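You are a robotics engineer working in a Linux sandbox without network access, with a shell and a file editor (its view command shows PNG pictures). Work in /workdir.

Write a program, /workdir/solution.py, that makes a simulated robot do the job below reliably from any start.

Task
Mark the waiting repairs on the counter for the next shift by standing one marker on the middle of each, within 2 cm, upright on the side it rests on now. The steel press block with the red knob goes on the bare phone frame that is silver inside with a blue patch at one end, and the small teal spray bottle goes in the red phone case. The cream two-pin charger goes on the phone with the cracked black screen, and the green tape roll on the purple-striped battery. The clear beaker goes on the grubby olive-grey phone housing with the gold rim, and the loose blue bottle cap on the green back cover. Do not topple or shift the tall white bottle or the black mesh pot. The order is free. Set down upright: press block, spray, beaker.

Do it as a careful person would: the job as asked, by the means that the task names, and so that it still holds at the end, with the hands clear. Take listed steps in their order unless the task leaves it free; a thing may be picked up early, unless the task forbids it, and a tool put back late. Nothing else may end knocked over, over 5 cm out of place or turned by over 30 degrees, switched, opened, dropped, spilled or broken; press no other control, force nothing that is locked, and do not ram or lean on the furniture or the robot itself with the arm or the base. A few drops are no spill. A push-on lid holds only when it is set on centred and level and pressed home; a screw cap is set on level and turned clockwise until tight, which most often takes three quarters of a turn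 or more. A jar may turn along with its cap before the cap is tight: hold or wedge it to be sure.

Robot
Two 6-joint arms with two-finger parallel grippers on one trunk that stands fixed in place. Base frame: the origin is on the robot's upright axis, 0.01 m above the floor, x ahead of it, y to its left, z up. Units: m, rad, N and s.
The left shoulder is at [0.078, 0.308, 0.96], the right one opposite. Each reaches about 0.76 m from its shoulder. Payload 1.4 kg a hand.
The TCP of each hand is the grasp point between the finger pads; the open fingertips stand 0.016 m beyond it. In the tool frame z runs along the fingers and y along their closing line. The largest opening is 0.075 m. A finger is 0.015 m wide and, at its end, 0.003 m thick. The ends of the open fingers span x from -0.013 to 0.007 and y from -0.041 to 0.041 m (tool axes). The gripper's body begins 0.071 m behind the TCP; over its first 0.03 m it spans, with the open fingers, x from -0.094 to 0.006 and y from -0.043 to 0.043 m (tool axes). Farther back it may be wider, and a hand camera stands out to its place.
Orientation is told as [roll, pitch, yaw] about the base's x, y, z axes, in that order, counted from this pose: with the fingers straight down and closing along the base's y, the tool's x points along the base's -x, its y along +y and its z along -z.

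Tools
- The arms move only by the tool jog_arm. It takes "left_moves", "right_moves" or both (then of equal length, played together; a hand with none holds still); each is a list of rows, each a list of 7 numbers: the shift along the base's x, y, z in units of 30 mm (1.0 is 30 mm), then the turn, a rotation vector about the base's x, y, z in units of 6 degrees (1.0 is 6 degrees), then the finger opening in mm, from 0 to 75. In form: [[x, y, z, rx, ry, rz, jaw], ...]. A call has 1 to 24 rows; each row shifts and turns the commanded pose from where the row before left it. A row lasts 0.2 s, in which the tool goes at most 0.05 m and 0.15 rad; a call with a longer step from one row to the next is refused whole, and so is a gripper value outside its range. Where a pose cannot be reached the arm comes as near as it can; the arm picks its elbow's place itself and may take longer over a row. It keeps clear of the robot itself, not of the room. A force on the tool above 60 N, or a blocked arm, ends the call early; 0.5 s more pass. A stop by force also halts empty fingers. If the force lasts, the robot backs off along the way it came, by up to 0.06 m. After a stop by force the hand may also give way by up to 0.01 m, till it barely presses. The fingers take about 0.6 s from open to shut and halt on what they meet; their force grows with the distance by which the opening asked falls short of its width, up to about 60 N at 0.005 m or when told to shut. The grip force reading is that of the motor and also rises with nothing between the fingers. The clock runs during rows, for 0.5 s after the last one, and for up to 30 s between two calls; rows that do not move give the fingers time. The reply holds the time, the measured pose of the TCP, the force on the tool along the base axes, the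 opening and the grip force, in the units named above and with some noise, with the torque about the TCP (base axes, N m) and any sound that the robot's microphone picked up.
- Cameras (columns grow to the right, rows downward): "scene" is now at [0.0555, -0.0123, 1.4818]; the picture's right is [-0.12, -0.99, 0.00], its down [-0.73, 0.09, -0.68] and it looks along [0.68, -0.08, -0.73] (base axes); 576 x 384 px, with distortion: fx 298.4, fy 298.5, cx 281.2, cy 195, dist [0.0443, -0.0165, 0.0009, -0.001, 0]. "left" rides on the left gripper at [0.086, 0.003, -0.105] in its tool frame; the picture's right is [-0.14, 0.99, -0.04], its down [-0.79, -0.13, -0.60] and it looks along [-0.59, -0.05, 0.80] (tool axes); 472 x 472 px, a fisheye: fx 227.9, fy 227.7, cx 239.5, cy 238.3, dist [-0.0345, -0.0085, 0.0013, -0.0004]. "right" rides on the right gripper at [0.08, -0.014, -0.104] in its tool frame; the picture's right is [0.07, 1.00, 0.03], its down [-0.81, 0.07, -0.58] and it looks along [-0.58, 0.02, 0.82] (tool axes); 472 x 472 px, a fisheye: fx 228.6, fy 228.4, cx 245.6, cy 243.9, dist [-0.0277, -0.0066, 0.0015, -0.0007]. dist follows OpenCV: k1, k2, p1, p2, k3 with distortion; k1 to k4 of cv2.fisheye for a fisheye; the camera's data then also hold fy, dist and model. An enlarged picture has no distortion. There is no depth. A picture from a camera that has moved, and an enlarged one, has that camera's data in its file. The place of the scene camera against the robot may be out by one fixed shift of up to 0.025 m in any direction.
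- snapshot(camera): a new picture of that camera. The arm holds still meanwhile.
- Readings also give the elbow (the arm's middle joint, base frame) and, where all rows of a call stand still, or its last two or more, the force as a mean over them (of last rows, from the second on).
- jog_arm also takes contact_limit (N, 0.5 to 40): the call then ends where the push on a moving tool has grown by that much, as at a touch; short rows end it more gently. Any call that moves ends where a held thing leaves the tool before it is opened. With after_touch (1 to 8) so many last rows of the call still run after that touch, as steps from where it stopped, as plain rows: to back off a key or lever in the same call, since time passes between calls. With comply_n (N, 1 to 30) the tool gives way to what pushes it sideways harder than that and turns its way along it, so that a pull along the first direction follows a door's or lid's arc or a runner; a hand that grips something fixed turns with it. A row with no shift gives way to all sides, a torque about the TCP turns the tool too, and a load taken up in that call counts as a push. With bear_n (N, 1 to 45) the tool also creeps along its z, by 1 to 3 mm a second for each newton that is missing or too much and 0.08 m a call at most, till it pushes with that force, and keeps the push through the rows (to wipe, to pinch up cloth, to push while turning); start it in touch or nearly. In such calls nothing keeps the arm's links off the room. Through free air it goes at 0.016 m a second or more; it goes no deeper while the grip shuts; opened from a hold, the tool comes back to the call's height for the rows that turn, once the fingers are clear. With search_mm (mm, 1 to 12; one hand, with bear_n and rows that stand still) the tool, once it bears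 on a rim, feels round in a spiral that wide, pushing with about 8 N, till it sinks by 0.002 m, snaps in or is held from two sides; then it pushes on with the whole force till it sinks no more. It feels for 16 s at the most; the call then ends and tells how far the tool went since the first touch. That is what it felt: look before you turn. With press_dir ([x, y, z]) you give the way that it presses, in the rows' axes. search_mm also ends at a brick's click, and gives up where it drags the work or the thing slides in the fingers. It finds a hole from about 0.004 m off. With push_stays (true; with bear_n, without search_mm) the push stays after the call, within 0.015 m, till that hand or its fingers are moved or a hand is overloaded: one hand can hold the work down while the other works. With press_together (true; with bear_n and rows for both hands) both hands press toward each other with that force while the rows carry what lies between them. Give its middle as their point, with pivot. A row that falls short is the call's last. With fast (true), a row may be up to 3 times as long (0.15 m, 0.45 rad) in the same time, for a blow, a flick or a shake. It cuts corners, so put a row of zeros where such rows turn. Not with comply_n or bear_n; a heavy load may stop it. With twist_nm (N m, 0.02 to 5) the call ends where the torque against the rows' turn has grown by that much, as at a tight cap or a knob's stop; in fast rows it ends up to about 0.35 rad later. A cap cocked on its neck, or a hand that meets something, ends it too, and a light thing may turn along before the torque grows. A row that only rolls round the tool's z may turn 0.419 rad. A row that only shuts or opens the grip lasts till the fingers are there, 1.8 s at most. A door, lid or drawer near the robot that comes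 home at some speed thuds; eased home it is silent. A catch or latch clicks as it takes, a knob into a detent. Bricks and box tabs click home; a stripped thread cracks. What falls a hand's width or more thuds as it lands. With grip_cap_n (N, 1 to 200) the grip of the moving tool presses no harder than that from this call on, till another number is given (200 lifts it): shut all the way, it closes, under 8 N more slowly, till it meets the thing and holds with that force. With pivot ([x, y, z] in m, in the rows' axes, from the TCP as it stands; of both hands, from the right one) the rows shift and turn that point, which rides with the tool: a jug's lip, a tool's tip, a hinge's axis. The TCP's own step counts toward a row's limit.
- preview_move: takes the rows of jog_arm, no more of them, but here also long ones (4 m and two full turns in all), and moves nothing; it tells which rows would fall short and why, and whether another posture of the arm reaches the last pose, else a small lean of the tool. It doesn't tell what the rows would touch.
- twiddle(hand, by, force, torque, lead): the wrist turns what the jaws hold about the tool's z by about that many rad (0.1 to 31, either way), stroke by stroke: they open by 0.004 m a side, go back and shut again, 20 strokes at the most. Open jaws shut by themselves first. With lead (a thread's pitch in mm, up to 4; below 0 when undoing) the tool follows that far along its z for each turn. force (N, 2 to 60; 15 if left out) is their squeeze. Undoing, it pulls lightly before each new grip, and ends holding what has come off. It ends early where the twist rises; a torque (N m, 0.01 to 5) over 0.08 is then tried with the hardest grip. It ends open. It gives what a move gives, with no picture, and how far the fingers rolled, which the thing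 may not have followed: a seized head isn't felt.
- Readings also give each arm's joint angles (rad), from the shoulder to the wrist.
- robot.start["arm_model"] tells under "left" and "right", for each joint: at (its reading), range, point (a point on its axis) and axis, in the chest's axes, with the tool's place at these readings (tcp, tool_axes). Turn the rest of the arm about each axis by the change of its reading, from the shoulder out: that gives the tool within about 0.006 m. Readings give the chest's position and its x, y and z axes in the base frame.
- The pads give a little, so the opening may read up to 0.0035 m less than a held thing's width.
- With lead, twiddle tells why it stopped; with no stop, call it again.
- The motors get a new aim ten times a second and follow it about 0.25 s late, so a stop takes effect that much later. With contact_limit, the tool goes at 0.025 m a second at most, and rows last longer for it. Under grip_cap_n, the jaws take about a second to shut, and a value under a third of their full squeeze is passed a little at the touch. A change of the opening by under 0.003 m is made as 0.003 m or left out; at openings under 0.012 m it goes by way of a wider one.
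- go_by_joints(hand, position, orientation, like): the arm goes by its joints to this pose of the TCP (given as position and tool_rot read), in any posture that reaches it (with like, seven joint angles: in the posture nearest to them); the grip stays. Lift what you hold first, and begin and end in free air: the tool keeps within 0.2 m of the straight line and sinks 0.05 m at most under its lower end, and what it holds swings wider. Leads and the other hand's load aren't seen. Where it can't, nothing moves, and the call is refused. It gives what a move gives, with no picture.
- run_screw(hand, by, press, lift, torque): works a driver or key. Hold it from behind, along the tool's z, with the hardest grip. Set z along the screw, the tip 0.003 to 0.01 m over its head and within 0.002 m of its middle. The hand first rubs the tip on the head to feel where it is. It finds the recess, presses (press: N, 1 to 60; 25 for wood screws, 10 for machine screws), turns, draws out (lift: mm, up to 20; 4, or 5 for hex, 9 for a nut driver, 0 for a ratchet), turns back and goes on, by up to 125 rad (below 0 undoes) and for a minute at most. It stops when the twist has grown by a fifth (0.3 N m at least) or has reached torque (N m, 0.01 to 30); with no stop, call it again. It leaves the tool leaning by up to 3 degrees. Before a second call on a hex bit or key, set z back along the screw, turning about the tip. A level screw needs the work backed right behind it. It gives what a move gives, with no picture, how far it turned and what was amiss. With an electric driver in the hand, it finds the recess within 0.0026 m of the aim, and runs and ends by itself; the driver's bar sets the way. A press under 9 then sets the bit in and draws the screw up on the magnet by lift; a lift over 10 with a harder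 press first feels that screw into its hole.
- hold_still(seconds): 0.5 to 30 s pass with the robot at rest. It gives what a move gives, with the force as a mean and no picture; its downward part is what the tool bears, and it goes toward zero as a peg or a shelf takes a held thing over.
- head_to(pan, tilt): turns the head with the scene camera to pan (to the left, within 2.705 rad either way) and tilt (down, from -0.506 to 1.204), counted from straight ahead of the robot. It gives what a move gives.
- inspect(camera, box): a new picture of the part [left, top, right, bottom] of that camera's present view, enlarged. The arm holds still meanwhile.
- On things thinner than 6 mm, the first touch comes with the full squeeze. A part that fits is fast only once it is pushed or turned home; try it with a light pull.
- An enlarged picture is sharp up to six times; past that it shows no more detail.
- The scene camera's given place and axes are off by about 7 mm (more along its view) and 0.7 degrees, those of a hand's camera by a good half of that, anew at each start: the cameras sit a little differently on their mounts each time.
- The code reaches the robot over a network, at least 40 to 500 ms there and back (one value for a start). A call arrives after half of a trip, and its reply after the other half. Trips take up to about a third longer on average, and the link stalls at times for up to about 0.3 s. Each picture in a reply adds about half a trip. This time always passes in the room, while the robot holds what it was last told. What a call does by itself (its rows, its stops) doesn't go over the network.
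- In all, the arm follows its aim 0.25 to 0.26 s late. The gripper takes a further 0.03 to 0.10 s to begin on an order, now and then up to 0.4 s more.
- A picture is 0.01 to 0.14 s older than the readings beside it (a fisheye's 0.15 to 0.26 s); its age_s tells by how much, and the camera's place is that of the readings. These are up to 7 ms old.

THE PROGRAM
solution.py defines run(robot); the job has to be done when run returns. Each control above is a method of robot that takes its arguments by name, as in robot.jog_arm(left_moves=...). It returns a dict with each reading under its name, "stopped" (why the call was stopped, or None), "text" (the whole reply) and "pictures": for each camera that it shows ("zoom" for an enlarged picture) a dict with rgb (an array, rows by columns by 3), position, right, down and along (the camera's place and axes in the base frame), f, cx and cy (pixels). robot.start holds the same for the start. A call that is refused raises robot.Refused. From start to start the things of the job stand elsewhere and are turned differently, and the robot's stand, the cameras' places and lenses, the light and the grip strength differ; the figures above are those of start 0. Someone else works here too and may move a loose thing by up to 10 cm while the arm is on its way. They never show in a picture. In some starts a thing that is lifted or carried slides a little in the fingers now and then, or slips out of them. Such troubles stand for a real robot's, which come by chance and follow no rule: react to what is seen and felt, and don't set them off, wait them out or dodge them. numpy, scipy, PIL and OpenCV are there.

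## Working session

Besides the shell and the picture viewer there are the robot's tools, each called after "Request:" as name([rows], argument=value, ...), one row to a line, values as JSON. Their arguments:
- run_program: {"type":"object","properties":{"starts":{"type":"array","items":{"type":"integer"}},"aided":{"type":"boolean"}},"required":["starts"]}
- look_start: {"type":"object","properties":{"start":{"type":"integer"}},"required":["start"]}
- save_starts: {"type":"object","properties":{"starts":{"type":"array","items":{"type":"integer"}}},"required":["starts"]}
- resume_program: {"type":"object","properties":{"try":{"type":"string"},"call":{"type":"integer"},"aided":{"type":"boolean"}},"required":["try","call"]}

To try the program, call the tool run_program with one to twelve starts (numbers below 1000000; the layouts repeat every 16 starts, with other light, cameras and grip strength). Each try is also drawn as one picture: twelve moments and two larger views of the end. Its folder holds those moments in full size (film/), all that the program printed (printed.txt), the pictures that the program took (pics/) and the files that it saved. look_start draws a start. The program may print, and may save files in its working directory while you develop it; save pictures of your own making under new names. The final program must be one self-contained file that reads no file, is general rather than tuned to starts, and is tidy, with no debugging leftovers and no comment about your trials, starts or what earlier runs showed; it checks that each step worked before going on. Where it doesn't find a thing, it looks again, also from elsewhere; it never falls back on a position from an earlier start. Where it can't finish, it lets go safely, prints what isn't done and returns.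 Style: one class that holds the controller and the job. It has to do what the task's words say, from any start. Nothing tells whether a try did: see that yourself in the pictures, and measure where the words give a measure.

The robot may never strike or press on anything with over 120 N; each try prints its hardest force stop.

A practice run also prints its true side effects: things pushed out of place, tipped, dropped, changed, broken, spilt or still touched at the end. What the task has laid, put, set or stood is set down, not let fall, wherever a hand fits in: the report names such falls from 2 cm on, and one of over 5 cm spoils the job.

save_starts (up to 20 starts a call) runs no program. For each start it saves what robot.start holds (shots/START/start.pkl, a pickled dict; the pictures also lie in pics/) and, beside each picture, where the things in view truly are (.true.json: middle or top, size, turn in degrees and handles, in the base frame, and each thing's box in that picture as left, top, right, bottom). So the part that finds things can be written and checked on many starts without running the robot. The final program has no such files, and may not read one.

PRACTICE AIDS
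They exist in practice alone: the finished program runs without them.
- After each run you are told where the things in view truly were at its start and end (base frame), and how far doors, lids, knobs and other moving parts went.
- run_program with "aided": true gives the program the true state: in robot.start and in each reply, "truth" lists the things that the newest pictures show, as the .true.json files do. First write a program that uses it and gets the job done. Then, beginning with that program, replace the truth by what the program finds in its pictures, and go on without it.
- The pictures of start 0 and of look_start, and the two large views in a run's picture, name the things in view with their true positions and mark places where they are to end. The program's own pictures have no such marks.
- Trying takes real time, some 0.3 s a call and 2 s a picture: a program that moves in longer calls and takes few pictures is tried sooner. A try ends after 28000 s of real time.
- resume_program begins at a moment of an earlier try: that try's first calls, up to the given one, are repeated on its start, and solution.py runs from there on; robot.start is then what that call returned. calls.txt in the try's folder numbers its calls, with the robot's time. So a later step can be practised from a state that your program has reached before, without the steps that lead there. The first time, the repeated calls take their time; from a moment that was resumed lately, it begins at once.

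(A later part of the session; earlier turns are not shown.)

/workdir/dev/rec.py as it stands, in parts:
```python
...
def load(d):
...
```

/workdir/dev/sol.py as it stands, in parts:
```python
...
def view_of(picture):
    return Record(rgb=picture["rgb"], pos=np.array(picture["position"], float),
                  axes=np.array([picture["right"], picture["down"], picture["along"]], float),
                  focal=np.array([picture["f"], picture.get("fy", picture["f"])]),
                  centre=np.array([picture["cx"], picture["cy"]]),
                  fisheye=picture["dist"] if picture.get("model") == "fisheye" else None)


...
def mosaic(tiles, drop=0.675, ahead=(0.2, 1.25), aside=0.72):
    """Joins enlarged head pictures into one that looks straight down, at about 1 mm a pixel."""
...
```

Request:
run_program(starts=[52000,52001,52002,52003,52004,52005,52006,52007])

```text
start 52000: the program ran to its end; ended at 556 s after 283 calls; force stops 0; side effects: none; picture: runs/026_start52000/film.png
truly, at the start (base frame, m): display press block middle [0.553, 0.067, 0.815], turned -86.0 degrees; blue phone frame middle [0.637, 0.111, 0.794], turned -3.0 degrees; water bottle cap middle [0.474, -0.28, 0.798], turned -132.0 degrees; phone back cover middle [0.47, -0.368, 0.793], turned -95.0 degrees; insulating tape middle [0.607, -0.419, 0.8], turned 8.0 degrees; purple-striped phone battery middle [0.652, -0.242, 0.793], turned -10.0 degrees; phone charger middle [0.389, -0.275, 0.802], turned -91.0 degrees; cracked phone middle [0.489, -0.055, 0.795], turned -80.0 degrees; screen cleaner spray middle [0.446, 0.016, 0.852], turned 116.0 degrees; phone case middle [0.63, -0.079, 0.795], turned 1.0 degrees; lab beaker middle [0.473,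 0.09, 0.838], turned -23.0 degrees; old phone housing middle [0.462, 0.248, 0.794], turned -17.0 degrees; distilled water bottle middle [0.803, -0.157, 0.878], turned -151.0 degrees; pen pot middle [0.574, 0.345, 0.842], turned 15.0 degrees; spray button middle [0.446, 0.016, 0.925], slid to -0.0 (shut 0.0, open 0.005); phone back cover middle [0.494, -0.183, 0.805], turned 82.0 degrees
truly, at the end (base frame, m): display press block middle [0.645, 0.106, 0.821], turned -72.0 degrees; blue phone frame middle [0.637, 0.111, 0.794], turned -3.0 degrees; water bottle cap middle [0.471, -0.368, 0.804], turned -126.0 degrees; phone back cover middle [0.47, -0.368, 0.793], turned -95.0 degrees; insulating tape middle [0.657, -0.242, 0.805], turned 3.0 degrees; purple-striped phone battery middle [0.652, -0.242, 0.793], turned -10.0 degrees; phone charger middle [0.485, -0.055, 0.811], turned -172.0 degrees; cracked phone middle [0.489, -0.055, 0.795], turned -80.0 degrees; screen cleaner spray middle [0.634, -0.08, 0.853], turned 105.0 degrees; phone case middle [0.63, -0.079, 0.795], turned 1.0 degrees; lab beaker middle [0.463, 0.246, 0.841], turned 7.0 degrees; old phone housing middle [0.464, 0.248, 0.794], turned -17.0 degrees; distilled water bottle middle [0.803, -0.157, 0.878], turned -151.0 degrees; pen pot middle [0.574, 0.345, 0.842], turned 15.0 degrees; square brass spacer middle [0.173, 0.634, 0.793], turned -15.0 degrees; charging board middle [0.158, 0.661, 0.791], turned -35.0 degrees
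truly, parts that move: spray button slides from 0 (shut) to 5 (open) mm: -0 at the start, -0 to -0 on the way, -0 at the end; charger power button slides from 0 (shut) to 3 (open) mm: -0 at the start, -0 to -0 on the way, -0 at the end; drawer lock turns from 0 (shut) to 90 (open) degrees: -0 at the start, -0 to -0 on the way, -0 at the end; top drawer slides from 0 (shut) to 320 (open) mm: 0 at the start, 0 to 0 on the way, 0 at the end; pull-out work tray slides from 0 (shut) to 318 (open) mm: 0 at the start, 0 to 0 on the way, 0 at the end
All six markers stand on their repairs.

start 52001: the program ran to its end; ended at 573 s after 339 calls; force stops 0; side effects: none; picture: runs/026_start52001/film.png
truly, at the start (base frame, m): display press block middle [0.616, 0.128, 0.825], turned -103.0 degrees; blue phone frame middle [0.709, 0.13, 0.803], turned 8.0 degrees; water bottle cap middle [0.587, -0.264, 0.808], turned -64.0 degrees; phone back cover middle [0.604, -0.365, 0.803], turned -82.0 degrees; insulating tape middle [0.737, -0.383, 0.809], turned 74.0 degrees; purple-striped phone battery middle [0.761, -0.215, 0.802], turned 0.0 degrees; phone charger middle [0.533, -0.27, 0.812], turned -91.0 degrees; cracked phone middle [0.579, -0.066, 0.804], turned -91.0 degrees; screen cleaner spray middle [0.567, 0.021, 0.861], turned 31.0 degrees; phone case middle [0.722, -0.06, 0.805], turned 5.0 degrees; lab beaker middle [0.523, 0.172, 0.847], turned -115.0 degrees; old phone housing middle [0.541, 0.315, 0.803], turned -96.0 degrees; distilled water bottle middle [0.897, -0.107, 0.887], turned -47.0 degrees; pen pot middle [0.782, 0.349, 0.85], turned 153.0 degrees; square brass spacer middle [0.163, 0.587, 0.802], turned -7.0 degrees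; display flex cable middle [0.234, 0.638, 0.8], turned -87.0 degrees
truly, at the end (base frame, m): display press block middle [0.712, 0.132, 0.83], turned -97.0 degrees; blue phone frame middle [0.709, 0.13, 0.803], turned 8.0 degrees; water bottle cap middle [0.607, -0.363, 0.814], turned -74.0 degrees; phone back cover middle [0.604, -0.365, 0.803], turned -82.0 degrees; insulating tape middle [0.764, -0.215, 0.814], turned 68.0 degrees; purple-striped phone battery middle [0.761, -0.215, 0.802], turned 0.0 degrees; phone charger middle [0.586, -0.068, 0.82], turned -67.0 degrees; cracked phone middle [0.579, -0.066, 0.804], turned -91.0 degrees; screen cleaner spray middle [0.728, -0.059, 0.862], turned 18.0 degrees; phone case middle [0.725, -0.059, 0.805], turned 5.0 degrees; lab beaker middle [0.545, 0.319, 0.85], turned -93.0 degrees; old phone housing middle [0.541, 0.316, 0.803], turned -96.0 degrees; distilled water bottle middle [0.897, -0.107, 0.887], turned -47.0 degrees; pen pot middle [0.782, 0.349, 0.85], turned 153.0 degrees; square brass spacer middle [0.163, 0.587, 0.802], turned -7.0 degrees; crumpled clear wrapper middle [0.129, 0.631, 0.806], its own corners [[0.062, 0.675, 0.808], [0.108, 0.611, 0.833], [0.197, 0.588, 0.805], [0.149, 0.642, 0.827]], 80% lying open
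truly, parts that move: spray button slides from 0 (shut) to 5 (open) mm: -0 at the start, -0 to -0 on the way, -0 at the end; drawer lock turns from 0 (shut) to 90 (open) degrees: -0 at the start, -0 to -0 on the way, -0 at the end; top drawer slides from 0 (shut) to 320 (open) mm: 0 at the start, 0 to 0 on the way, 0 at the end; pull-out work tray slides from 0 (shut) to 318 (open) mm: 0 at the start, 0 to 0 on the way, 0 at the end
charger: it slid in the fingers and needs a new grip
charger: something has been moved
All six markers stand on their repairs.

start 52002: the program ran to its end; ended at 509 s after 293 calls; force stops 0; side effects: none; picture: runs/026_start52002/film.png
truly, at the start (base frame, m): display press block middle [0.552, 0.171, 0.83], turned -166.0 degrees; blue phone frame middle [0.661, 0.164, 0.809], turned -5.0 degrees; water bottle cap middle [0.502, -0.212, 0.813], turned -97.0 degrees; phone back cover middle [0.497, -0.298, 0.808], turned -87.0 degrees; insulating tape middle [0.641, -0.271, 0.815], turned -112.0 degrees; purple-striped phone battery middle [0.674, -0.167, 0.808], turned -2.0 degrees; phone charger middle [0.434, -0.201, 0.817], turned -110.0 degrees; cracked phone middle [0.506, 0.001, 0.81], turned -97.0 degrees; screen cleaner spray middle [0.474, 0.11, 0.867], turned 6.0 degrees; phone case middle [0.644, -0.014, 0.81], turned -2.0 degrees; lab beaker middle [0.44, 0.188, 0.853], turned 9.0 degrees; old phone housing middle [0.505, 0.368, 0.809], turned -152.0 degrees; distilled water bottle middle [0.836, -0.057, 0.893], turned -111.0 degrees; pen pot middle [0.637, 0.304, 0.857], turned -54.0 degrees; spray button middle [0.474, 0.11, 0.94], slid to -0.0 (shut 0.0, open 0.005); phone back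 cover middle [0.507, -0.114, 0.82], turned 85.0 degrees
truly, at the end (base frame, m): display press block middle [0.668, 0.16, 0.836], turned -163.0 degrees; blue phone frame middle [0.661, 0.164, 0.809], turned -5.0 degrees; water bottle cap middle [0.498, -0.297, 0.819], turned -91.0 degrees; phone back cover middle [0.497, -0.298, 0.808], turned -87.0 degrees; insulating tape middle [0.678, -0.165, 0.82], turned -96.0 degrees; purple-striped phone battery middle [0.675, -0.167, 0.808], turned -2.0 degrees; phone charger middle [0.507, 0.003, 0.826], turned -158.0 degrees; cracked phone middle [0.506, 0.001, 0.81], turned -97.0 degrees; screen cleaner spray middle [0.648, -0.012, 0.868], turned -5.0 degrees; phone case middle [0.644, -0.014, 0.81], turned -2.0 degrees; lab beaker middle [0.504, 0.366, 0.856], turned 26.0 degrees; old phone housing middle [0.505, 0.368, 0.809], turned -151.0 degrees; distilled water bottle middle [0.836, -0.057, 0.893], turned -111.0 degrees; pen pot middle [0.637, 0.304, 0.857], turned -54.0 degrees; bubble wrap sheet middle [0.29, 0.757, 0.806], its own corners [[0.191, 0.825, 0.806], [0.188, 0.695, 0.806], [0.388, 0.69, 0.806], [0.391, 0.819, 0.806]], 100% lying open; drawer key middle [0.448, -0.513, 0.807], turned -3.0 degrees
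truly, parts that move: spray button slides from 0 (shut) to 5 (open) mm: -0 at the start, -0 to -0 on the way, -0 at the end; charger power button slides from 0 (shut) to 3 (open) mm: -0 at the start, -0 to -0 on the way, -0 at the end; drawer lock turns from 0 (shut) to 90 (open) degrees: -0 at the start, -0 to -0 on the way, -0 at the end; top drawer slides from 0 (shut) to 320 (open) mm: 0 at the start, 0 to 0 on the way, 0 at the end
tape: something has been moved
All six markers stand on their repairs.

start 52003: the program ran to its end; ended at 447 s after 280 calls; force stops 0; side effects: none; picture: runs/026_start52003/film.png
truly, at the start (base frame, m): display press block middle [0.556, 0.13, 0.835], turned 160.0 degrees; blue phone frame middle [0.672, 0.13, 0.814], turned -7.0 degrees; water bottle cap middle [0.486, -0.243, 0.818], turned -149.0 degrees; phone back cover middle [0.472, -0.328, 0.813], turned -98.0 degrees; insulating tape middle [0.613, -0.323, 0.819], turned 114.0 degrees; purple-striped phone battery middle [0.65, -0.207, 0.812], turned 160.0 degrees; phone charger middle [0.386, -0.268, 0.822], turned -83.0 degrees; cracked phone middle [0.503, -0.028, 0.814], turned -103.0 degrees; screen cleaner spray middle [0.458, 0.065, 0.871], turned -55.0 degrees; phone case middle [0.647, -0.055, 0.815], turned -6.0 degrees; lab beaker middle [0.462, 0.159, 0.857], turned -87.0 degrees; old phone housing middle [0.533, 0.308, 0.813], turned 100.0 degrees; distilled water bottle middle [0.86, -0.142, 0.897], turned -90.0 degrees; pen pot middle [0.788, 0.321, 0.859], turned 116.0 degrees; spray button middle [0.458, 0.065, 0.945], slid to -0.0 (shut 0.0, open 0.005); phone back cover middle [0.504, -0.145, 0.824], turned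 81.0 degrees
truly, at the end (base frame, m): display press block middle [0.685, 0.129, 0.84], turned 167.0 degrees; blue phone frame middle [0.681, 0.13, 0.814], turned -10.0 degrees; water bottle cap middle [0.476, -0.328, 0.824], turned -166.0 degrees; phone back cover middle [0.472, -0.328, 0.813], turned -98.0 degrees; insulating tape middle [0.65, -0.211, 0.824], turned 166.0 degrees; purple-striped phone battery middle [0.654, -0.207, 0.812], turned 161.0 degrees; phone charger middle [0.499, -0.028, 0.83], turned -168.0 degrees; cracked phone middle [0.503, -0.028, 0.814], turned -103.0 degrees; screen cleaner spray middle [0.651, -0.056, 0.873], turned -72.0 degrees; phone case middle [0.649, -0.055, 0.815], turned -6.0 degrees; lab beaker middle [0.539, 0.31, 0.86], turned -31.0 degrees; old phone housing middle [0.533, 0.308, 0.813], turned 100.0 degrees; distilled water bottle middle [0.86, -0.142, 0.897], turned -90.0 degrees; pen pot middle [0.788, 0.321, 0.859], turned 116.0 degrees; square brass spacer middle [0.201, 0.678, 0.812], turned -16.0 degrees; crumpled clear wrapper middle [0.174, 0.725, 0.816], its own corners [[0.118, 0.781, 0.818], [0.152, 0.715, 0.836], [0.231, 0.669, 0.816], [0.196, 0.73, 0.837]], 80% lying open
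truly, parts that move: spray button slides from 0 (shut) to 5 (open) mm: -0 at the start, -0 to -0 on the way, -0 at the end; drawer lock turns from 0 (shut) to 90 (open) degrees: -0 at the start, -0 to -0 on the way, -0 at the end; charger power button slides from 0 (shut) to 3 (open) mm: -0 at the start, -0 to -0 on the way, -0 at the end; top drawer slides from 0 (shut) to 320 (open) mm: 0 at the start, 0 to 0 on the way, 0 at the end; pull-out work tray slides from 0 (shut) to 318 (open) mm: 0 at the start, 0 to 0 on the way, 0 at the end
All six markers stand on their repairs.

start 52004: the program ran to its end; ended at 452 s after 286 calls; force stops 0; side effects: none; picture: runs/026_start52004/film.png
truly, at the start (base frame, m): display press block middle [0.573, 0.249, 0.825], turned -67.0 degrees; blue phone frame middle [0.707, 0.247, 0.803], turned 3.0 degrees; water bottle cap middle [0.578, -0.16, 0.808], turned -49.0 degrees; phone back cover middle [0.595, -0.26, 0.803], turned -91.0 degrees; insulating tape middle [0.744, -0.22, 0.809], turned 28.0 degrees; purple-striped phone battery middle [0.738, -0.097, 0.802], turned 6.0 degrees; phone charger middle [0.516, -0.165, 0.812], turned -79.0 degrees; cracked phone middle [0.562, 0.053, 0.804], turned -76.0 degrees; screen cleaner spray middle [0.492, 0.114, 0.861], turned -9.0 degrees; phone case middle [0.708, 0.044, 0.805], turned 5.0 degrees; lab beaker middle [0.493, 0.208, 0.847], turned 86.0 degrees; old phone housing middle [0.489, 0.382, 0.803], turned 43.0 degrees; distilled water bottle middle [0.942, 0.006, 0.887], turned -138.0 degrees; pen pot middle [0.753, 0.481, 0.85], turned -67.0 degrees; spray button middle [0.492, 0.114, 0.935], slid to -0.0 (shut 0.0, open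 0.005); square brass spacer middle [0.131, 0.68, 0.802], turned -5.0 degrees
truly, at the end (base frame, m): display press block middle [0.711, 0.246, 0.828], turned -84.0 degrees; blue phone frame middle [0.707, 0.247, 0.803], turned 3.0 degrees; water bottle cap middle [0.597, -0.259, 0.814], turned -66.0 degrees; phone back cover middle [0.595, -0.26, 0.803], turned -91.0 degrees; insulating tape middle [0.731, -0.099, 0.814], turned 75.0 degrees; purple-striped phone battery middle [0.738, -0.097, 0.802], turned 6.0 degrees; phone charger middle [0.562, 0.051, 0.82], turned -138.0 degrees; cracked phone middle [0.562, 0.053, 0.804], turned -76.0 degrees; screen cleaner spray middle [0.709, 0.047, 0.862], turned -9.0 degrees; phone case middle [0.708, 0.045, 0.804], turned 5.0 degrees; lab beaker middle [0.489, 0.379, 0.85], turned 103.0 degrees; old phone housing middle [0.488, 0.382, 0.803], turned 44.0 degrees; distilled water bottle middle [0.942, 0.006, 0.887], turned -138.0 degrees; pen pot middle [0.753, 0.481, 0.85], turned -67.0 degrees; display flex cable middle [0.201, 0.733, 0.8], turned -85.0 degrees; bubble wrap sheet middle [0.27, 0.771, 0.8], its own corners [[0.164, 0.827, 0.8], [0.176, 0.697, 0.8], [0.375, 0.714, 0.8], [0.364, 0.844, 0.8]], 100% lying open
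truly, parts that move: spray button slides from 0 (shut) to 5 (open) mm: -0 at the start, -0 to -0 on the way, -0 at the end; drawer lock turns from 0 (shut) to 90 (open) degrees: -0 at the start, -0 to -0 on the way, -0 at the end; charger power button slides from 0 (shut) to 3 (open) mm: -0 at the start, -0 to -0 on the way, -0 at the end; pull-out work tray slides from 0 (shut) to 318 (open) mm: 0 at the start, 0 to 0 on the way, 0 at the end
All six markers stand on their repairs.

start 52005: the program ran to its end; ended at 449 s after 290 calls; force stops 0; side effects: none; picture: runs/026_start52005/film.png
truly, at the start (base frame, m): display press block middle [0.616, 0.144, 0.827], turned 101.0 degrees; blue phone frame middle [0.746, 0.185, 0.806], turned -10.0 degrees; water bottle cap middle [0.532, -0.206, 0.81], turned -65.0 degrees; phone back cover middle [0.534, -0.29, 0.805], turned -77.0 degrees; insulating tape middle [0.693, -0.314, 0.812], turned -89.0 degrees; purple-striped phone battery middle [0.715, -0.19, 0.805], turned 86.0 degrees; phone charger middle [0.451, -0.238, 0.814], turned -112.0 degrees; cracked phone middle [0.559, -0.004, 0.806], turned -100.0 degrees; screen cleaner spray middle [0.518, 0.099, 0.864], turned 142.0 degrees; phone case middle [0.701, -0.033, 0.807], turned 2.0 degrees; lab beaker middle [0.53, 0.171, 0.85], turned -175.0 degrees; old phone housing middle [0.59, 0.328, 0.806], turned -4.0 degrees; distilled water bottle middle [0.851, -0.085, 0.89], turned -169.0 degrees; pen pot middle [0.809, 0.428, 0.85], turned -64.0 degrees; square brass spacer middle [0.264, 0.709, 0.805], turned -16.0 degrees; phone back cover middle [0.565, -0.115, 0.817], turned 81.0 degrees
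truly, at the end (base frame, m): display press block middle [0.746, 0.188, 0.835], turned 103.0 degrees; blue phone frame middle [0.746, 0.185, 0.806], turned -10.0 degrees; water bottle cap middle [0.535, -0.293, 0.816], turned -88.0 degrees; phone back cover middle [0.534, -0.29, 0.805], turned -77.0 degrees; insulating tape middle [0.719, -0.189, 0.816], turned -73.0 degrees; purple-striped phone battery middle [0.715, -0.19, 0.805], turned 86.0 degrees; phone charger middle [0.562, -0.002, 0.823], turned -148.0 degrees; cracked phone middle [0.559, -0.004, 0.806], turned -100.0 degrees; screen cleaner spray middle [0.701, -0.033, 0.865], turned 124.0 degrees; phone case middle [0.701, -0.033, 0.807], turned 2.0 degrees; lab beaker middle [0.6, 0.33, 0.853], turned -160.0 degrees; old phone housing middle [0.599, 0.328, 0.806], turned -2.0 degrees; distilled water bottle middle [0.851, -0.085, 0.89], turned -169.0 degrees; pen pot middle [0.809, 0.428, 0.85], turned -64.0 degrees; square brass spacer middle [0.264, 0.709, 0.805], turned -16.0 degrees; charging board middle [0.25, 0.737, 0.803], turned -36.0 degrees
truly, parts that move: spray button slides from 0 (shut) to 5 (open) mm: -0 at the start, -0 to -0 on the way, -0 at the end; drawer lock turns from 0 (shut) to 90 (open) degrees: -0 at the start, -0 to -0 on the way, -0 at the end; charger power button slides from 0 (shut) to 3 (open) mm: -0 at the start, -0 to -0 on the way, -0 at the end; pull-out work tray slides from 0 (shut) to 318 (open) mm: 0 at the start, 0 to 0 on the way, 0 at the end
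All six markers stand on their repairs.

start 52006: the program ran to its end; ended at 476 s after 294 calls; force stops 0; side effects: none; picture: runs/026_start52006/film.png
truly, at the start (base frame, m): display press block middle [0.564, 0.169, 0.827], turned 135.0 degrees; blue phone frame middle [0.657, 0.159, 0.806], turned 13.0 degrees; water bottle cap middle [0.498, -0.209, 0.81], turned -64.0 degrees; phone back cover middle [0.512, -0.308, 0.805], turned -90.0 degrees; insulating tape middle [0.653, -0.341, 0.812], turned 153.0 degrees; purple-striped phone battery middle [0.676, -0.172, 0.805], turned 1.0 degrees; phone charger middle [0.439, -0.211, 0.814], turned -78.0 degrees; cracked phone middle [0.519, -0.016, 0.806], turned -95.0 degrees; screen cleaner spray middle [0.492, 0.07, 0.864], turned -88.0 degrees; phone case middle [0.656, -0.027, 0.807], turned -2.0 degrees; lab beaker middle [0.466, 0.156, 0.85], turned -90.0 degrees; old phone housing middle [0.555, 0.382, 0.806], turned -107.0 degrees; distilled water bottle middle [0.853, -0.072, 0.89], turned -96.0 degrees; pen pot middle [0.782, 0.425, 0.85], turned -15.0 degrees; spray button middle [0.492, 0.07, 0.937], slid to -0.0 (shut 0.0, open 0.005); square brass spacer middle [0.176, 0.684, 0.805], turned -13.0 degrees
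truly, at the end (base frame, m): display press block middle [0.669, 0.156, 0.833], turned 132.0 degrees; blue phone frame middle [0.666, 0.157, 0.806], turned 13.0 degrees; water bottle cap middle [0.516, -0.307, 0.816], turned -64.0 degrees; phone back cover middle [0.512, -0.308, 0.805], turned -90.0 degrees; insulating tape middle [0.68, -0.17, 0.816], turned 169.0 degrees; purple-striped phone battery middle [0.676, -0.172, 0.805], turned 1.0 degrees; phone charger middle [0.523, -0.013, 0.823], turned -162.0 degrees; cracked phone middle [0.519, -0.016, 0.806], turned -95.0 degrees; screen cleaner spray middle [0.658, -0.027, 0.865], turned -106.0 degrees; phone case middle [0.656, -0.027, 0.807], turned -2.0 degrees; lab beaker middle [0.555, 0.384, 0.853], turned -33.0 degrees; old phone housing middle [0.555, 0.382, 0.806], turned -107.0 degrees; distilled water bottle middle [0.853, -0.072, 0.89], turned -96.0 degrees; pen pot middle [0.782, 0.425, 0.85], turned -15.0 degrees; square brass spacer middle [0.176, 0.684, 0.805], turned -13.0 degrees; crumpled clear wrapper middle [0.147, 0.728, 0.808], its own corners [[0.089, 0.783, 0.811], [0.125, 0.718, 0.829], [0.206, 0.674, 0.81], [0.166, 0.734, 0.828]], 80% lying open
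truly, parts that move: spray button slides from 0 (shut) to 5 (open) mm: -0 at the start, -0 to -0 on the way, -0 at the end; charger power button slides from 0 (shut) to 3 (open) mm: -0 at the start, -0 to -0 on the way, -0 at the end; drawer lock turns from 0 (shut) to 90 (open) degrees: -0 at the start, -0 to -0 on the way, -0 at the end; pull-out work tray slides from 0 (shut) to 318 (open) mm: 0 at the start, 0 to 0 on the way, 0 at the end
All six markers stand on their repairs.

start 52007: the program ran to its end; ended at 431 s after 293 calls; force stops 0; side effects: none; picture: runs/026_start52007/film.png
truly, at the start (base frame, m): display press block middle [0.538, 0.243, 0.825], turned 66.0 degrees; blue phone frame middle [0.638, 0.267, 0.804], turned 14.0 degrees; water bottle cap middle [0.536, -0.129, 0.808], turned -62.0 degrees; phone back cover middle [0.551, -0.215, 0.803], turned -80.0 degrees; insulating tape middle [0.7, -0.248, 0.809], turned 155.0 degrees; purple-striped phone battery middle [0.7, -0.06, 0.802], turned 19.0 degrees; phone charger middle [0.463, -0.134, 0.812], turned -93.0 degrees; cracked phone middle [0.518, 0.08, 0.804], turned -92.0 degrees; screen cleaner spray middle [0.479, 0.16, 0.861], turned -118.0 degrees; phone case middle [0.662, 0.082, 0.805], turned 5.0 degrees; lab beaker middle [0.435, 0.225, 0.847], turned 27.0 degrees; old phone housing middle [0.462, 0.465, 0.803], turned -36.0 degrees; distilled water bottle middle [0.805, 0.047, 0.887], turned -2.0 degrees; pen pot middle [0.699, 0.5, 0.848], turned -78.0 degrees; square brass spacer middle [0.079, 0.712, 0.803], turned -5.0 degrees; phone back cover middle [0.539, -0.034, 0.814], turned 92.0 degrees
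truly, at the end (base frame, m): display press block middle [0.635, 0.268, 0.83], turned 71.0 degrees; blue phone frame middle [0.639, 0.267, 0.804], turned 13.0 degrees; water bottle cap middle [0.557, -0.212, 0.814], turned -62.0 degrees; phone back cover middle [0.551, -0.215, 0.803], turned -80.0 degrees; insulating tape middle [0.703, -0.058, 0.814], turned 173.0 degrees; purple-striped phone battery middle [0.7, -0.06, 0.802], turned 19.0 degrees; phone charger middle [0.52, 0.082, 0.82], turned -133.0 degrees; cracked phone middle [0.518, 0.08, 0.804], turned -92.0 degrees; screen cleaner spray middle [0.664, 0.082, 0.863], turned -118.0 degrees; phone case middle [0.662, 0.082, 0.805], turned 5.0 degrees; lab beaker middle [0.46, 0.462, 0.85], turned 49.0 degrees; old phone housing middle [0.464, 0.464, 0.803], turned -35.0 degrees; distilled water bottle middle [0.805, 0.047, 0.887], turned -2.0 degrees; pen pot middle [0.699, 0.5, 0.848], turned -78.0 degrees; dusting brush middle [0.467, 0.547, 0.713], turned -149.0 degrees; drawer key middle [0.484, -0.344, 0.801], turned 4.0 degrees
truly, parts that move: spray button slides from 0 (shut) to 5 (open) mm: -0 at the start, -0 to -0 on the way, -0 at the end; charger power button slides from 0 (shut) to 3 (open) mm: -0 at the start, -0 to -0 on the way, -0 at the end; drawer lock turns from 0 (shut) to 90 (open) degrees: -0 at the start, -0 to -0 on the way, -0 at the end; pull-out work tray slides from 0 (shut) to 318 (open) mm: 0 at the start, 0 to 0 on the way, 0 at the end
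beaker: something has been moved
All six markers stand on their repairs.
```

Request:
run_program(starts=[52008,52009,52010,52011,52012,52013,52014,52015])

```text
start 52008: the program ran to its end; ended at 537 s after 282 calls; force stops 0; side effects: none; picture: runs/027_start52008/film.png
truly, at the start (base frame, m): display press block middle [0.529, 0.171, 0.823], turned -162.0 degrees; blue phone frame middle [0.629, 0.173, 0.802], turned 12.0 degrees; water bottle cap middle [0.507, -0.21, 0.806], turned -92.0 degrees; phone back cover middle [0.519, -0.296, 0.801], turned -95.0 degrees; insulating tape middle [0.668, -0.295, 0.807], turned 88.0 degrees; purple-striped phone battery middle [0.661, -0.161, 0.8], turned -171.0 degrees; phone charger middle [0.408, -0.226, 0.81], turned -95.0 degrees; cracked phone middle [0.496, -0.004, 0.802], turned -84.0 degrees; screen cleaner spray middle [0.478, 0.068, 0.859], turned 116.0 degrees; phone case middle [0.641, -0.009, 0.803], turned 12.0 degrees; lab beaker middle [0.417, 0.16, 0.845], turned 7.0 degrees; old phone housing middle [0.427, 0.347, 0.801], turned -180.0 degrees; distilled water bottle middle [0.816, -0.033, 0.885], turned -84.0 degrees; pen pot middle [0.673, 0.406, 0.846], turned 9.0 degrees; spray button middle [0.478, 0.068, 0.933], slid to -0.0 (shut 0.0, open 0.005); phone back cover middle [0.515, -0.12, 0.813], turned 92.0 degrees
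truly, at the end (base frame, m): display press block middle [0.639, 0.171, 0.828], turned -157.0 degrees; blue phone frame middle [0.637, 0.172, 0.802], turned 11.0 degrees; water bottle cap middle [0.518, -0.296, 0.812], turned -80.0 degrees; phone back cover middle [0.519, -0.296, 0.801], turned -95.0 degrees; insulating tape middle [0.664, -0.162, 0.812], turned 76.0 degrees; purple-striped phone battery middle [0.662, -0.161, 0.8], turned -171.0 degrees; phone charger middle [0.492, -0.006, 0.818], turned -168.0 degrees; cracked phone middle [0.496, -0.004, 0.802], turned -84.0 degrees; screen cleaner spray middle [0.644, -0.009, 0.861], turned 104.0 degrees; phone case middle [0.641, -0.009, 0.803], turned 12.0 degrees; lab beaker middle [0.426, 0.343, 0.848], turned 30.0 degrees; old phone housing middle [0.427, 0.347, 0.801], turned -180.0 degrees; distilled water bottle middle [0.816, -0.033, 0.885], turned -84.0 degrees; pen pot middle [0.673, 0.406, 0.846], turned 9.0 degrees; bubble wrap sheet middle [0.193, 0.718, 0.798], its own corners [[0.087, 0.773, 0.798], [0.1, 0.644, 0.798], [0.299, 0.663, 0.798], [0.286, 0.792, 0.798]], 100% lying open; dusting brush middle [0.444, 0.462, 0.711], turned -149.0 degrees
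truly, parts that move: spray button slides from 0 (shut) to 5 (open) mm: -0 at the start, -0 to -0 on the way, -0 at the end; drawer lock turns from 0 (shut) to 90 (open) degrees: -0 at the start, -0 to -0 on the way, -0 at the end; top drawer slides from 0 (shut) to 320 (open) mm: 0 at the start, 0 to 0 on the way, 0 at the end
All six markers stand on their repairs.

start 52009: the program ran to its end; ended at 414 s after 271 calls; force stops 0; side effects: none; picture: runs/027_start52009/film.png
truly, at the start (base frame, m): display press block middle [0.548, 0.124, 0.832], turned 96.0 degrees; blue phone frame middle [0.646, 0.147, 0.811], turned 169.0 degrees; water bottle cap middle [0.523, -0.268, 0.815], turned -50.0 degrees; phone back cover middle [0.532, -0.353, 0.81], turned -92.0 degrees; insulating tape middle [0.672, -0.34, 0.817], turned 164.0 degrees; purple-striped phone battery middle [0.679, -0.225, 0.809], turned 84.0 degrees; phone charger middle [0.436, -0.268, 0.819], turned -86.0 degrees; cracked phone middle [0.519, -0.058, 0.811], turned -95.0 degrees; screen cleaner spray middle [0.476, 0.05, 0.869], turned 17.0 degrees; phone case middle [0.66, -0.067, 0.812], turned 0.0 degrees; lab beaker middle [0.464, 0.14, 0.855], turned -73.0 degrees; old phone housing middle [0.475, 0.29, 0.811], turned 178.0 degrees; distilled water bottle middle [0.839, -0.11, 0.895], turned -130.0 degrees; pen pot middle [0.74, 0.352, 0.853], turned 28.0 degrees; spray button middle [0.476, 0.05, 0.942], slid to -0.0 (shut 0.0, open 0.005); phone back cover middle [0.527, -0.171, 0.822], turned 87.0 degrees
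truly, at the end (base frame, m): display press block middle [0.653, 0.147, 0.838], turned 101.0 degrees; blue phone frame middle [0.646, 0.147, 0.811], turned 169.0 degrees; water bottle cap middle [0.532, -0.355, 0.821], turned -26.0 degrees; phone back cover middle [0.531, -0.353, 0.81], turned -92.0 degrees; insulating tape middle [0.684, -0.225, 0.821], turned 153.0 degrees; purple-striped phone battery middle [0.681, -0.225, 0.809], turned 84.0 degrees; phone charger middle [0.513, -0.059, 0.827], turned -171.0 degrees; cracked phone middle [0.52, -0.058, 0.811], turned -95.0 degrees; screen cleaner spray middle [0.663, -0.068, 0.87], turned -1.0 degrees; phone case middle [0.66, -0.067, 0.812], turned 0.0 degrees; lab beaker middle [0.476, 0.289, 0.858], turned -49.0 degrees; old phone housing middle [0.476, 0.289, 0.811], turned 178.0 degrees; distilled water bottle middle [0.839, -0.11, 0.895], turned -130.0 degrees; pen pot middle [0.74, 0.352, 0.853], turned 28.0 degrees; display flex cable middle [0.209, 0.66, 0.808], turned -90.0 degrees; bubble wrap sheet middle [0.281, 0.692, 0.807], its own corners [[0.181, 0.756, 0.807], [0.182, 0.626, 0.807], [0.381, 0.628, 0.807], [0.381, 0.758, 0.808]], 100% lying open
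truly, parts that move: spray button slides from 0 (shut) to 5 (open) mm: -0 at the start, -0 to -0 on the way, -0 at the end; charger power button slides from 0 (shut) to 3 (open) mm: -0 at the start, -0 to -0 on the way, -0 at the end; drawer lock turns from 0 (shut) to 90 (open) degrees: -0 at the start, -0 to -0 on the way, -0 at the end; top drawer slides from 0 (shut) to 320 (open) mm: 0 at the start, 0 to 0 on the way, 0 at the end; pull-out work tray slides from 0 (shut) to 318 (open) mm: 0 at the start, 0 to 0 on the way, 0 at the end
All six markers stand on their repairs.

start 52010: the program ran to its end; ended at 420 s after 279 calls; force stops 0; side effects: none; picture: runs/027_start52010/film.png
truly, at the start (base frame, m): display press block middle [0.54, 0.224, 0.825], turned -111.0 degrees; blue phone frame middle [0.631, 0.214, 0.803], turned 7.0 degrees; water bottle cap middle [0.514, -0.173, 0.808], turned -72.0 degrees; phone back cover middle [0.525, -0.259, 0.803], turned -83.0 degrees; insulating tape middle [0.663, -0.29, 0.809], turned -80.0 degrees; purple-striped phone battery middle [0.676, -0.12, 0.802], turned 5.0 degrees; phone charger middle [0.443, -0.179, 0.812], turned -85.0 degrees; cracked phone middle [0.503, 0.035, 0.804], turned -90.0 degrees; screen cleaner spray middle [0.438, 0.135, 0.861], turned 30.0 degrees; phone case middle [0.644, 0.03, 0.805], turned 3.0 degrees; lab beaker middle [0.428, 0.272, 0.847], turned -160.0 degrees; old phone housing middle [0.439, 0.419, 0.803], turned -73.0 degrees; distilled water bottle middle [0.811, -0.005, 0.887], turned -61.0 degrees; pen pot middle [0.612, 0.364, 0.85], turned -177.0 degrees; phone back cover middle [0.516, -0.08, 0.814], turned 90.0 degrees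; flat display box middle [0.519, -0.076, 0.805], turned -89.0 degrees
truly, at the end (base frame, m): display press block middle [0.631, 0.214, 0.83], turned -102.0 degrees; blue phone frame middle [0.631, 0.214, 0.803], turned 7.0 degrees; water bottle cap middle [0.528, -0.259, 0.814], turned -49.0 degrees; phone back cover middle [0.525, -0.259, 0.803], turned -83.0 degrees; insulating tape middle [0.677, -0.124, 0.814], turned -74.0 degrees; purple-striped phone battery middle [0.676, -0.12, 0.802], turned 5.0 degrees; phone charger middle [0.501, 0.034, 0.82], turned -138.0 degrees; cracked phone middle [0.503, 0.035, 0.804], turned -90.0 degrees; screen cleaner spray middle [0.651, 0.033, 0.862], turned 6.0 degrees; phone case middle [0.644, 0.03, 0.804], turned 3.0 degrees; lab beaker middle [0.444, 0.423, 0.85], turned -141.0 degrees; old phone housing middle [0.439, 0.419, 0.803], turned -73.0 degrees; distilled water bottle middle [0.811, -0.005, 0.887], turned -61.0 degrees; pen pot middle [0.612, 0.364, 0.85], turned -177.0 degrees; crumpled clear wrapper middle [0.056, 0.728, 0.806], its own corners [[-0.011, 0.772, 0.809], [0.035, 0.708, 0.833], [0.124, 0.685, 0.807], [0.074, 0.738, 0.825]], 80% lying open; bubble wrap sheet middle [0.231, 0.771, 0.8], its own corners [[0.128, 0.831, 0.8], [0.134, 0.701, 0.8], [0.334, 0.711, 0.8], [0.328, 0.841, 0.8]], 100% lying open
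truly, parts that move: spray button slides from 0 (shut) to 5 (open) mm: -0 at the start, -0 to -0 on the way, -0 at the end; charger power button slides from 0 (shut) to 3 (open) mm: -0 at the start, -0 to -0 on the way, -0 at the end; drawer lock turns from 0 (shut) to 90 (open) degrees: -0 at the start, -0 to -0 on the way, -0 at the end; top drawer slides from 0 (shut) to 320 (open) mm: 0 at the start, 0 to 0 on the way, 0 at the end; pull-out work tray slides from 0 (shut) to 318 (open) mm: 0 at the start, 0 to 0 on the way, 0 at the end
All six markers stand on their repairs.

start 52011: the program ran to its end; ended at 419 s after 280 calls; force stops 0; side effects: none; picture: runs/027_start52011/film.png
truly, at the start (base frame, m): display press block middle [0.561, 0.087, 0.824], turned -10.0 degrees; blue phone frame middle [0.657, 0.115, 0.803], turned 2.0 degrees; water bottle cap middle [0.524, -0.268, 0.807], turned -35.0 degrees; phone back cover middle [0.526, -0.365, 0.802], turned -76.0 degrees; insulating tape middle [0.657, -0.374, 0.809], turned 159.0 degrees; purple-striped phone battery middle [0.689, -0.225, 0.802], turned 16.0 degrees; phone charger middle [0.466, -0.272, 0.811], turned -85.0 degrees; cracked phone middle [0.517, -0.058, 0.804], turned -92.0 degrees; screen cleaner spray middle [0.478, 0.027, 0.861], turned 29.0 degrees; phone case middle [0.662, -0.08, 0.804], turned 9.0 degrees; lab beaker middle [0.458, 0.111, 0.847], turned -66.0 degrees; old phone housing middle [0.56, 0.261, 0.803], turned 84.0 degrees; distilled water bottle middle [0.85, -0.12, 0.887], turned 55.0 degrees; pen pot middle [0.586, 0.369, 0.846], turned -123.0 degrees; phone back cover middle [0.532, -0.178, 0.814], turned 87.0 degrees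; square brass spacer middle [0.14, 0.606, 0.802], turned -10.0 degrees
truly, at the end (base frame, m): display press block middle [0.669, 0.114, 0.83], turned 4.0 degrees; blue phone frame middle [0.657, 0.115, 0.803], turned 2.0 degrees; water bottle cap middle [0.53, -0.365, 0.813], turned -5.0 degrees; phone back cover middle [0.526, -0.365, 0.802], turned -76.0 degrees; insulating tape middle [0.691, -0.225, 0.813], turned 154.0 degrees; purple-striped phone battery middle [0.689, -0.225, 0.802], turned 16.0 degrees; phone charger middle [0.512, -0.059, 0.82], turned -165.0 degrees; cracked phone middle [0.517, -0.058, 0.804], turned -92.0 degrees; screen cleaner spray middle [0.662, -0.079, 0.862], turned 18.0 degrees; phone case middle [0.662, -0.08, 0.804], turned 9.0 degrees; lab beaker middle [0.567, 0.265, 0.852], turned -11.0 degrees; old phone housing middle [0.56, 0.261, 0.803], turned 84.0 degrees; distilled water bottle middle [0.85, -0.12, 0.887], turned 55.0 degrees; pen pot middle [0.586, 0.369, 0.846], turned -123.0 degrees; crumpled clear wrapper middle [0.107, 0.65, 0.806], its own corners [[0.042, 0.697, 0.807], [0.085, 0.629, 0.833], [0.173, 0.605, 0.806], [0.128, 0.66, 0.827]], 80% lying open; display flex cable middle [0.213, 0.653, 0.8], turned -90.0 degrees
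truly, parts that move: spray button slides from 0 (shut) to 5 (open) mm: -0 at the start, -0 to -0 on the way, -0 at the end; drawer lock turns from 0 (shut) to 90 (open) degrees: -0 at the start, -0 to -0 on the way, -0 at the end; top drawer slides from 0 (shut) to 320 (open) mm: 0 at the start, 0 to 0 on the way, 0 at the end; pull-out work tray slides from 0 (shut) to 318 (open) mm: 0 at the start, 0 to 0 on the way, 0 at the end
All six markers stand on their repairs.

start 52012: the program ran to its end; ended at 451 s after 281 calls; force stops 0; side effects: none; picture: runs/027_start52012/film.png
truly, at the start (base frame, m): display press block middle [0.571, 0.137, 0.82], turned -93.0 degrees; blue phone frame middle [0.652, 0.18, 0.799], turned 2.0 degrees; water bottle cap middle [0.502, -0.193, 0.803], turned -126.0 degrees; phone back cover middle [0.517, -0.29, 0.798], turned -95.0 degrees; insulating tape middle [0.659, -0.297, 0.805], turned 164.0 degrees; purple-striped phone battery middle [0.67, -0.156, 0.798], turned -2.0 degrees; phone charger middle [0.426, -0.208, 0.807], turned -70.0 degrees; cracked phone middle [0.497, 0.002, 0.799], turned -86.0 degrees; screen cleaner spray middle [0.505, 0.095, 0.857], turned -85.0 degrees; phone case middle [0.645, -0.004, 0.8], turned 9.0 degrees; lab beaker middle [0.451, 0.195, 0.843], turned 37.0 degrees; old phone housing middle [0.587, 0.369, 0.799], turned -103.0 degrees; distilled water bottle middle [0.838, -0.048, 0.883], turned 29.0 degrees; pen pot middle [0.79, 0.4, 0.842], turned 10.0 degrees; spray button middle [0.505, 0.095, 0.93], slid to -0.0 (shut 0.0, open 0.005); phone back cover middle [0.516, -0.106, 0.809], turned 86.0 degrees
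truly, at the end (base frame, m): display press block middle [0.655, 0.181, 0.823], turned -89.0 degrees; blue phone frame middle [0.652, 0.18, 0.799], turned 2.0 degrees; water bottle cap middle [0.517, -0.291, 0.809], turned -108.0 degrees; phone back cover middle [0.518, -0.29, 0.798], turned -95.0 degrees; insulating tape middle [0.674, -0.156, 0.809], turned -165.0 degrees; purple-striped phone battery middle [0.67, -0.156, 0.798], turned -2.0 degrees; phone charger middle [0.509, 0.01, 0.816], turned 20.0 degrees; cracked phone middle [0.5, 0.004, 0.799], turned -86.0 degrees; screen cleaner spray middle [0.648, -0.002, 0.858], turned -91.0 degrees; phone case middle [0.648, -0.003, 0.8], turned 9.0 degrees; lab beaker middle [0.594, 0.364, 0.848], turned 54.0 degrees; old phone housing middle [0.587, 0.369, 0.799], turned -103.0 degrees; distilled water bottle middle [0.838, -0.048, 0.883], turned 29.0 degrees; pen pot middle [0.79, 0.4, 0.842], turned 10.0 degrees; bubble wrap sheet middle [0.288, 0.763, 0.796], its own corners [[0.19, 0.829, 0.796], [0.187, 0.699, 0.796], [0.387, 0.696, 0.796], [0.389, 0.826, 0.796]], 100% lying open; drawer key middle [0.454, -0.486, 0.796], turned -23.0 degrees
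truly, parts that move: spray button slides from 0 (shut) to 5 (open) mm: -0 at the start, -0 to -0 on the way, -0 at the end; charger power button slides from 0 (shut) to 3 (open) mm: -0 at the start, -0 to -0 on the way, -0 at the end; drawer lock turns from 0 (shut) to 90 (open) degrees: -0 at the start, -0 to -0 on the way, -0 at the end; top drawer slides from 0 (shut) to 320 (open) mm: 0 at the start, 0 to 0 on the way, 0 at the end; pull-out work tray slides from 0 (shut) to 318 (open) mm: 0 at the start, 0 to 0 on the way, 0 at the end
All six markers stand on their repairs.

start 52013: the program ran to its end; ended at 548 s after 285 calls; force stops 0; side effects: none; picture: runs/027_start52013/film.png
truly, at the start (base frame, m): display press block middle [0.586, 0.134, 0.83], turned 128.0 degrees; blue phone frame middle [0.688, 0.152, 0.808], turned -8.0 degrees; water bottle cap middle [0.496, -0.213, 0.813], turned -79.0 degrees; phone back cover middle [0.491, -0.312, 0.808], turned -91.0 degrees; insulating tape middle [0.623, -0.363, 0.814], turned -104.0 degrees; purple-striped phone battery middle [0.674, -0.198, 0.807], turned -20.0 degrees; phone charger middle [0.416, -0.216, 0.817], turned -102.0 degrees; cracked phone middle [0.522, -0.005, 0.809], turned -97.0 degrees; screen cleaner spray middle [0.456, 0.089, 0.866], turned 162.0 degrees; phone case middle [0.666, -0.046, 0.81], turned -4.0 degrees; lab beaker middle [0.485, 0.197, 0.852], turned -163.0 degrees; old phone housing middle [0.505, 0.294, 0.808], turned 105.0 degrees; distilled water bottle middle [0.836, -0.109, 0.892], turned 73.0 degrees; pen pot middle [0.647, 0.317, 0.857], turned 106.0 degrees; spray button middle [0.456, 0.089, 0.94], slid to -0.0 (shut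 0.0, open 0.005); square brass spacer middle [0.216, 0.696, 0.807], turned -16.0 degrees
truly, at the end (base frame, m): display press block middle [0.693, 0.153, 0.837], turned 131.0 degrees; blue phone frame middle [0.688, 0.152, 0.808], turned -8.0 degrees; water bottle cap middle [0.491, -0.314, 0.819], turned -93.0 degrees; phone back cover middle [0.49, -0.312, 0.808], turned -91.0 degrees; insulating tape middle [0.681, -0.199, 0.819], turned -81.0 degrees; purple-striped phone battery middle [0.674, -0.198, 0.807], turned -20.0 degrees; phone charger middle [0.518, -0.005, 0.825], turned -157.0 degrees; cracked phone middle [0.522, -0.005, 0.809], turned -97.0 degrees; screen cleaner spray middle [0.667, -0.046, 0.867], turned 140.0 degrees; phone case middle [0.666, -0.046, 0.809], turned -4.0 degrees; lab beaker middle [0.509, 0.296, 0.855], turned -147.0 degrees; old phone housing middle [0.505, 0.293, 0.808], turned 105.0 degrees; distilled water bottle middle [0.836, -0.109, 0.892], turned 73.0 degrees; pen pot middle [0.647, 0.317, 0.857], turned 106.0 degrees; bubble wrap sheet middle [0.369, 0.759, 0.805], its own corners [[0.276, 0.834, 0.805], [0.263, 0.704, 0.805], [0.462, 0.684, 0.805], [0.475, 0.813, 0.805]], 100% lying open; drawer key middle [0.46, -0.433, 0.806], turned -68.0 degrees
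truly, parts that move: spray button slides from 0 (shut) to 5 (open) mm: -0 at the start, -0 to -0 on the way, -0 at the end; drawer lock turns from 0 (shut) to 90 (open) degrees: -0 at the start, -0 to -0 on the way, -0 at the end
All six markers stand on their repairs.

start 52014: the program ran to its end; ended at 518 s after 303 calls; force stops 0; side effects: none; picture: runs/027_start52014/film.png
truly, at the start (base frame, m): display press block middle [0.542, 0.136, 0.83], turned -118.0 degrees; blue phone frame middle [0.642, 0.11, 0.809], turned -9.0 degrees; water bottle cap middle [0.467, -0.255, 0.813], turned -61.0 degrees; phone back cover middle [0.454, -0.344, 0.808], turned -92.0 degrees; insulating tape middle [0.611, -0.351, 0.814], turned -139.0 degrees; purple-striped phone battery middle [0.636, -0.222, 0.807], turned 2.0 degrees; phone charger middle [0.397, -0.261, 0.817], turned -103.0 degrees; cracked phone middle [0.469, -0.043, 0.809], turned 85.0 degrees; screen cleaner spray middle [0.437, 0.056, 0.866], turned 2.0 degrees; phone case middle [0.627, -0.076, 0.81], turned 1.0 degrees; lab beaker middle [0.446, 0.127, 0.852], turned -127.0 degrees; old phone housing middle [0.585, 0.322, 0.808], turned 178.0 degrees; distilled water bottle middle [0.772, -0.127, 0.892], turned -152.0 degrees; pen pot middle [0.743, 0.377, 0.852], turned 51.0 degrees; spray button middle [0.437, 0.056, 0.94], slid to -0.0 (shut 0.0, open 0.005); phone back cover middle [0.484, -0.169, 0.819], turned 83.0 degrees
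truly, at the end (base frame, m): display press block middle [0.645, 0.11, 0.835], turned -114.0 degrees; blue phone frame middle [0.642, 0.11, 0.809], turned -9.0 degrees; water bottle cap middle [0.456, -0.342, 0.819], turned -73.0 degrees; phone back cover middle [0.454, -0.343, 0.808], turned -92.0 degrees; insulating tape middle [0.639, -0.221, 0.819], turned -138.0 degrees; purple-striped phone battery middle [0.636, -0.222, 0.807], turned 2.0 degrees; phone charger middle [0.466, -0.044, 0.825], turned -162.0 degrees; cracked phone middle [0.469, -0.043, 0.809], turned 85.0 degrees; screen cleaner spray middle [0.63, -0.074, 0.868], turned -17.0 degrees; phone case middle [0.627, -0.076, 0.81], turned 1.0 degrees; lab beaker middle [0.591, 0.328, 0.855], turned -60.0 degrees; old phone housing middle [0.592, 0.323, 0.808], turned 177.0 degrees; distilled water bottle middle [0.772, -0.127, 0.892], turned -152.0 degrees; pen pot middle [0.743, 0.377, 0.852], turned 51.0 degrees; square brass spacer middle [0.159, 0.646, 0.808], turned -14.0 degrees; crumpled clear wrapper middle [0.132, 0.693, 0.811], its own corners [[0.069, 0.742, 0.812], [0.113, 0.683, 0.83], [0.196, 0.645, 0.812], [0.153, 0.702, 0.833]], 80% lying open
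truly, parts that move: spray button slides from 0 (shut) to 5 (open) mm: -0 at the start, -0 to -0 on the way, -0 at the end; charger power button slides from 0 (shut) to 3 (open) mm: -0 at the start, -0 to -0 on the way, -0 at the end; drawer lock turns from 0 (shut) to 90 (open) degrees: -0 at the start, -0 to -0 on the way, -0 at the end; pull-out work tray slides from 0 (shut) to 318 (open) mm: 0 at the start, 0 to 0 on the way, 0 at the end
tape: something has been moved
All six markers stand on their repairs.

start 52015: the program ran to its end; ended at 426 s after 282 calls; force stops 0; side effects: none; picture: runs/027_start52015/film.png
truly, at the start (base frame, m): blue phone frame middle [0.672, 0.172, 0.794], turned -9.0 degrees; water bottle cap middle [0.512, -0.207, 0.799], turned -69.0 degrees; phone back cover middle [0.509, -0.283, 0.794], turned -75.0 degrees; insulating tape middle [0.662, -0.249, 0.8], turned 36.0 degrees; purple-striped phone battery middle [0.684, -0.159, 0.793], turned -7.0 degrees; phone charger middle [0.445, -0.216, 0.803], turned -91.0 degrees; cracked phone middle [0.516, 0.008, 0.795], turned -86.0 degrees; screen cleaner spray middle [0.47, 0.093, 0.852], turned -132.0 degrees; phone case middle [0.665, -0.013, 0.796], turned -2.0 degrees; lab beaker middle [0.493, 0.193, 0.838], turned 13.0 degrees; old phone housing middle [0.48, 0.39, 0.794], turned -145.0 degrees; distilled water bottle middle [0.87, -0.06, 0.878], turned 117.0 degrees; pen pot middle [0.66, 0.327, 0.84], turned -18.0 degrees; spray button middle [0.47, 0.093, 0.926], slid to -0.0 (shut 0.0, open 0.005); phone back cover middle [0.527, -0.113, 0.805], turned 85.0 degrees; flat display box middle [0.531, -0.109, 0.796], turned -94.0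 degrees
truly, at the end (base frame, m): display press block middle [0.673, 0.171, 0.819], turned 83.0 degrees; blue phone frame middle [0.672, 0.172, 0.794], turned -9.0 degrees; water bottle cap middle [0.512, -0.284, 0.805], turned -87.0 degrees; phone back cover middle [0.509, -0.283, 0.794], turned -75.0 degrees; insulating tape middle [0.689, -0.158, 0.805], turned 54.0 degrees; purple-striped phone battery middle [0.684, -0.159, 0.793], turned -7.0 degrees; phone charger middle [0.515, 0.006, 0.811], turned -150.0 degrees; cracked phone middle [0.517, 0.004, 0.795], turned -85.0 degrees; screen cleaner spray middle [0.671, -0.018, 0.853], turned -132.0 degrees; phone case middle [0.665, -0.013, 0.795], turned -2.0 degrees; lab beaker middle [0.479, 0.388, 0.841], turned 35.0 degrees; old phone housing middle [0.479, 0.39, 0.794], turned -145.0 degrees; distilled water bottle middle [0.87, -0.06, 0.878], turned 117.0 degrees; pen pot middle [0.66, 0.327, 0.84], turned -18.0 degrees; crumpled clear wrapper middle [0.137, 0.733, 0.797], its own corners [[0.074, 0.781, 0.798], [0.115, 0.715, 0.824], [0.202, 0.685, 0.797], [0.158, 0.742, 0.818]], 80% lying open; display flex cable middle [0.243, 0.732, 0.791], turned -92.0 degrees
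truly, parts that move: spray button slides from 0 (shut) to 5 (open) mm: -0 at the start, -0 to -0 on the way, -0 at the end; drawer lock turns from 0 (shut) to 90 (open) degrees: -0 at the start, -0 to -0 on the way, -0 at the end; tweezer arm turns from 0 (shut) to 4 (open) degrees: -0 at the start, -0 to -0 on the way, -0 at the end; pull-out work tray slides from 0 (shut) to 318 (open) mm: 0 at the start, 0 to 0 on the way, 0 at the end
All six markers stand on their repairs.
```

```bash
cd /workdir && python - <<'E'
import glob,json,sys,cv2,numpy as np
sys.path.insert(0,'dev')
import sol as S
ims=[]
for d in sorted(glob.glob('runs/02[67]_*')):
    fs=sorted(glob.glob(d+'/pics/*_zoom.png'))[-6:]
    tiles=[]
    for f in fs:
        j=json.load(open(f[:-4]+'.json')); j['rgb']=cv2.imread(f)[...,::-1].copy(); tiles.append(S.view_of(j))
    im=S.mosaic(tiles).rgb[340:880,160:1200,::-1].copy()
    im=cv2.resize(im,None,fx=.72,fy=.72,interpolation=cv2.INTER_AREA)
    cv2.putText(im,d[-5:],(5,22),0,.7,(255,255,255),2); ims.append(im)
for k in (0,1):
    cv2.imwrite(f'dev/ends{k}.png',np.vstack([np.hstack(ims[8*k+i:8*k+i+2]) for i in range(0,8,2)]))
E
cmp solution.py runs/027_start52015/solution.py && cmp solution.py runs/026_start52000/solution.py && echo same; cat runs/02[67]_*/printed.txt | sort | uniq -c
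```

```text
same
     16 All six markers stand on their repairs.
      1 beaker: something has been moved
      1 charger: it slid in the fingers and needs a new grip
      1 charger: something has been moved
      2 tape: something has been moved
```

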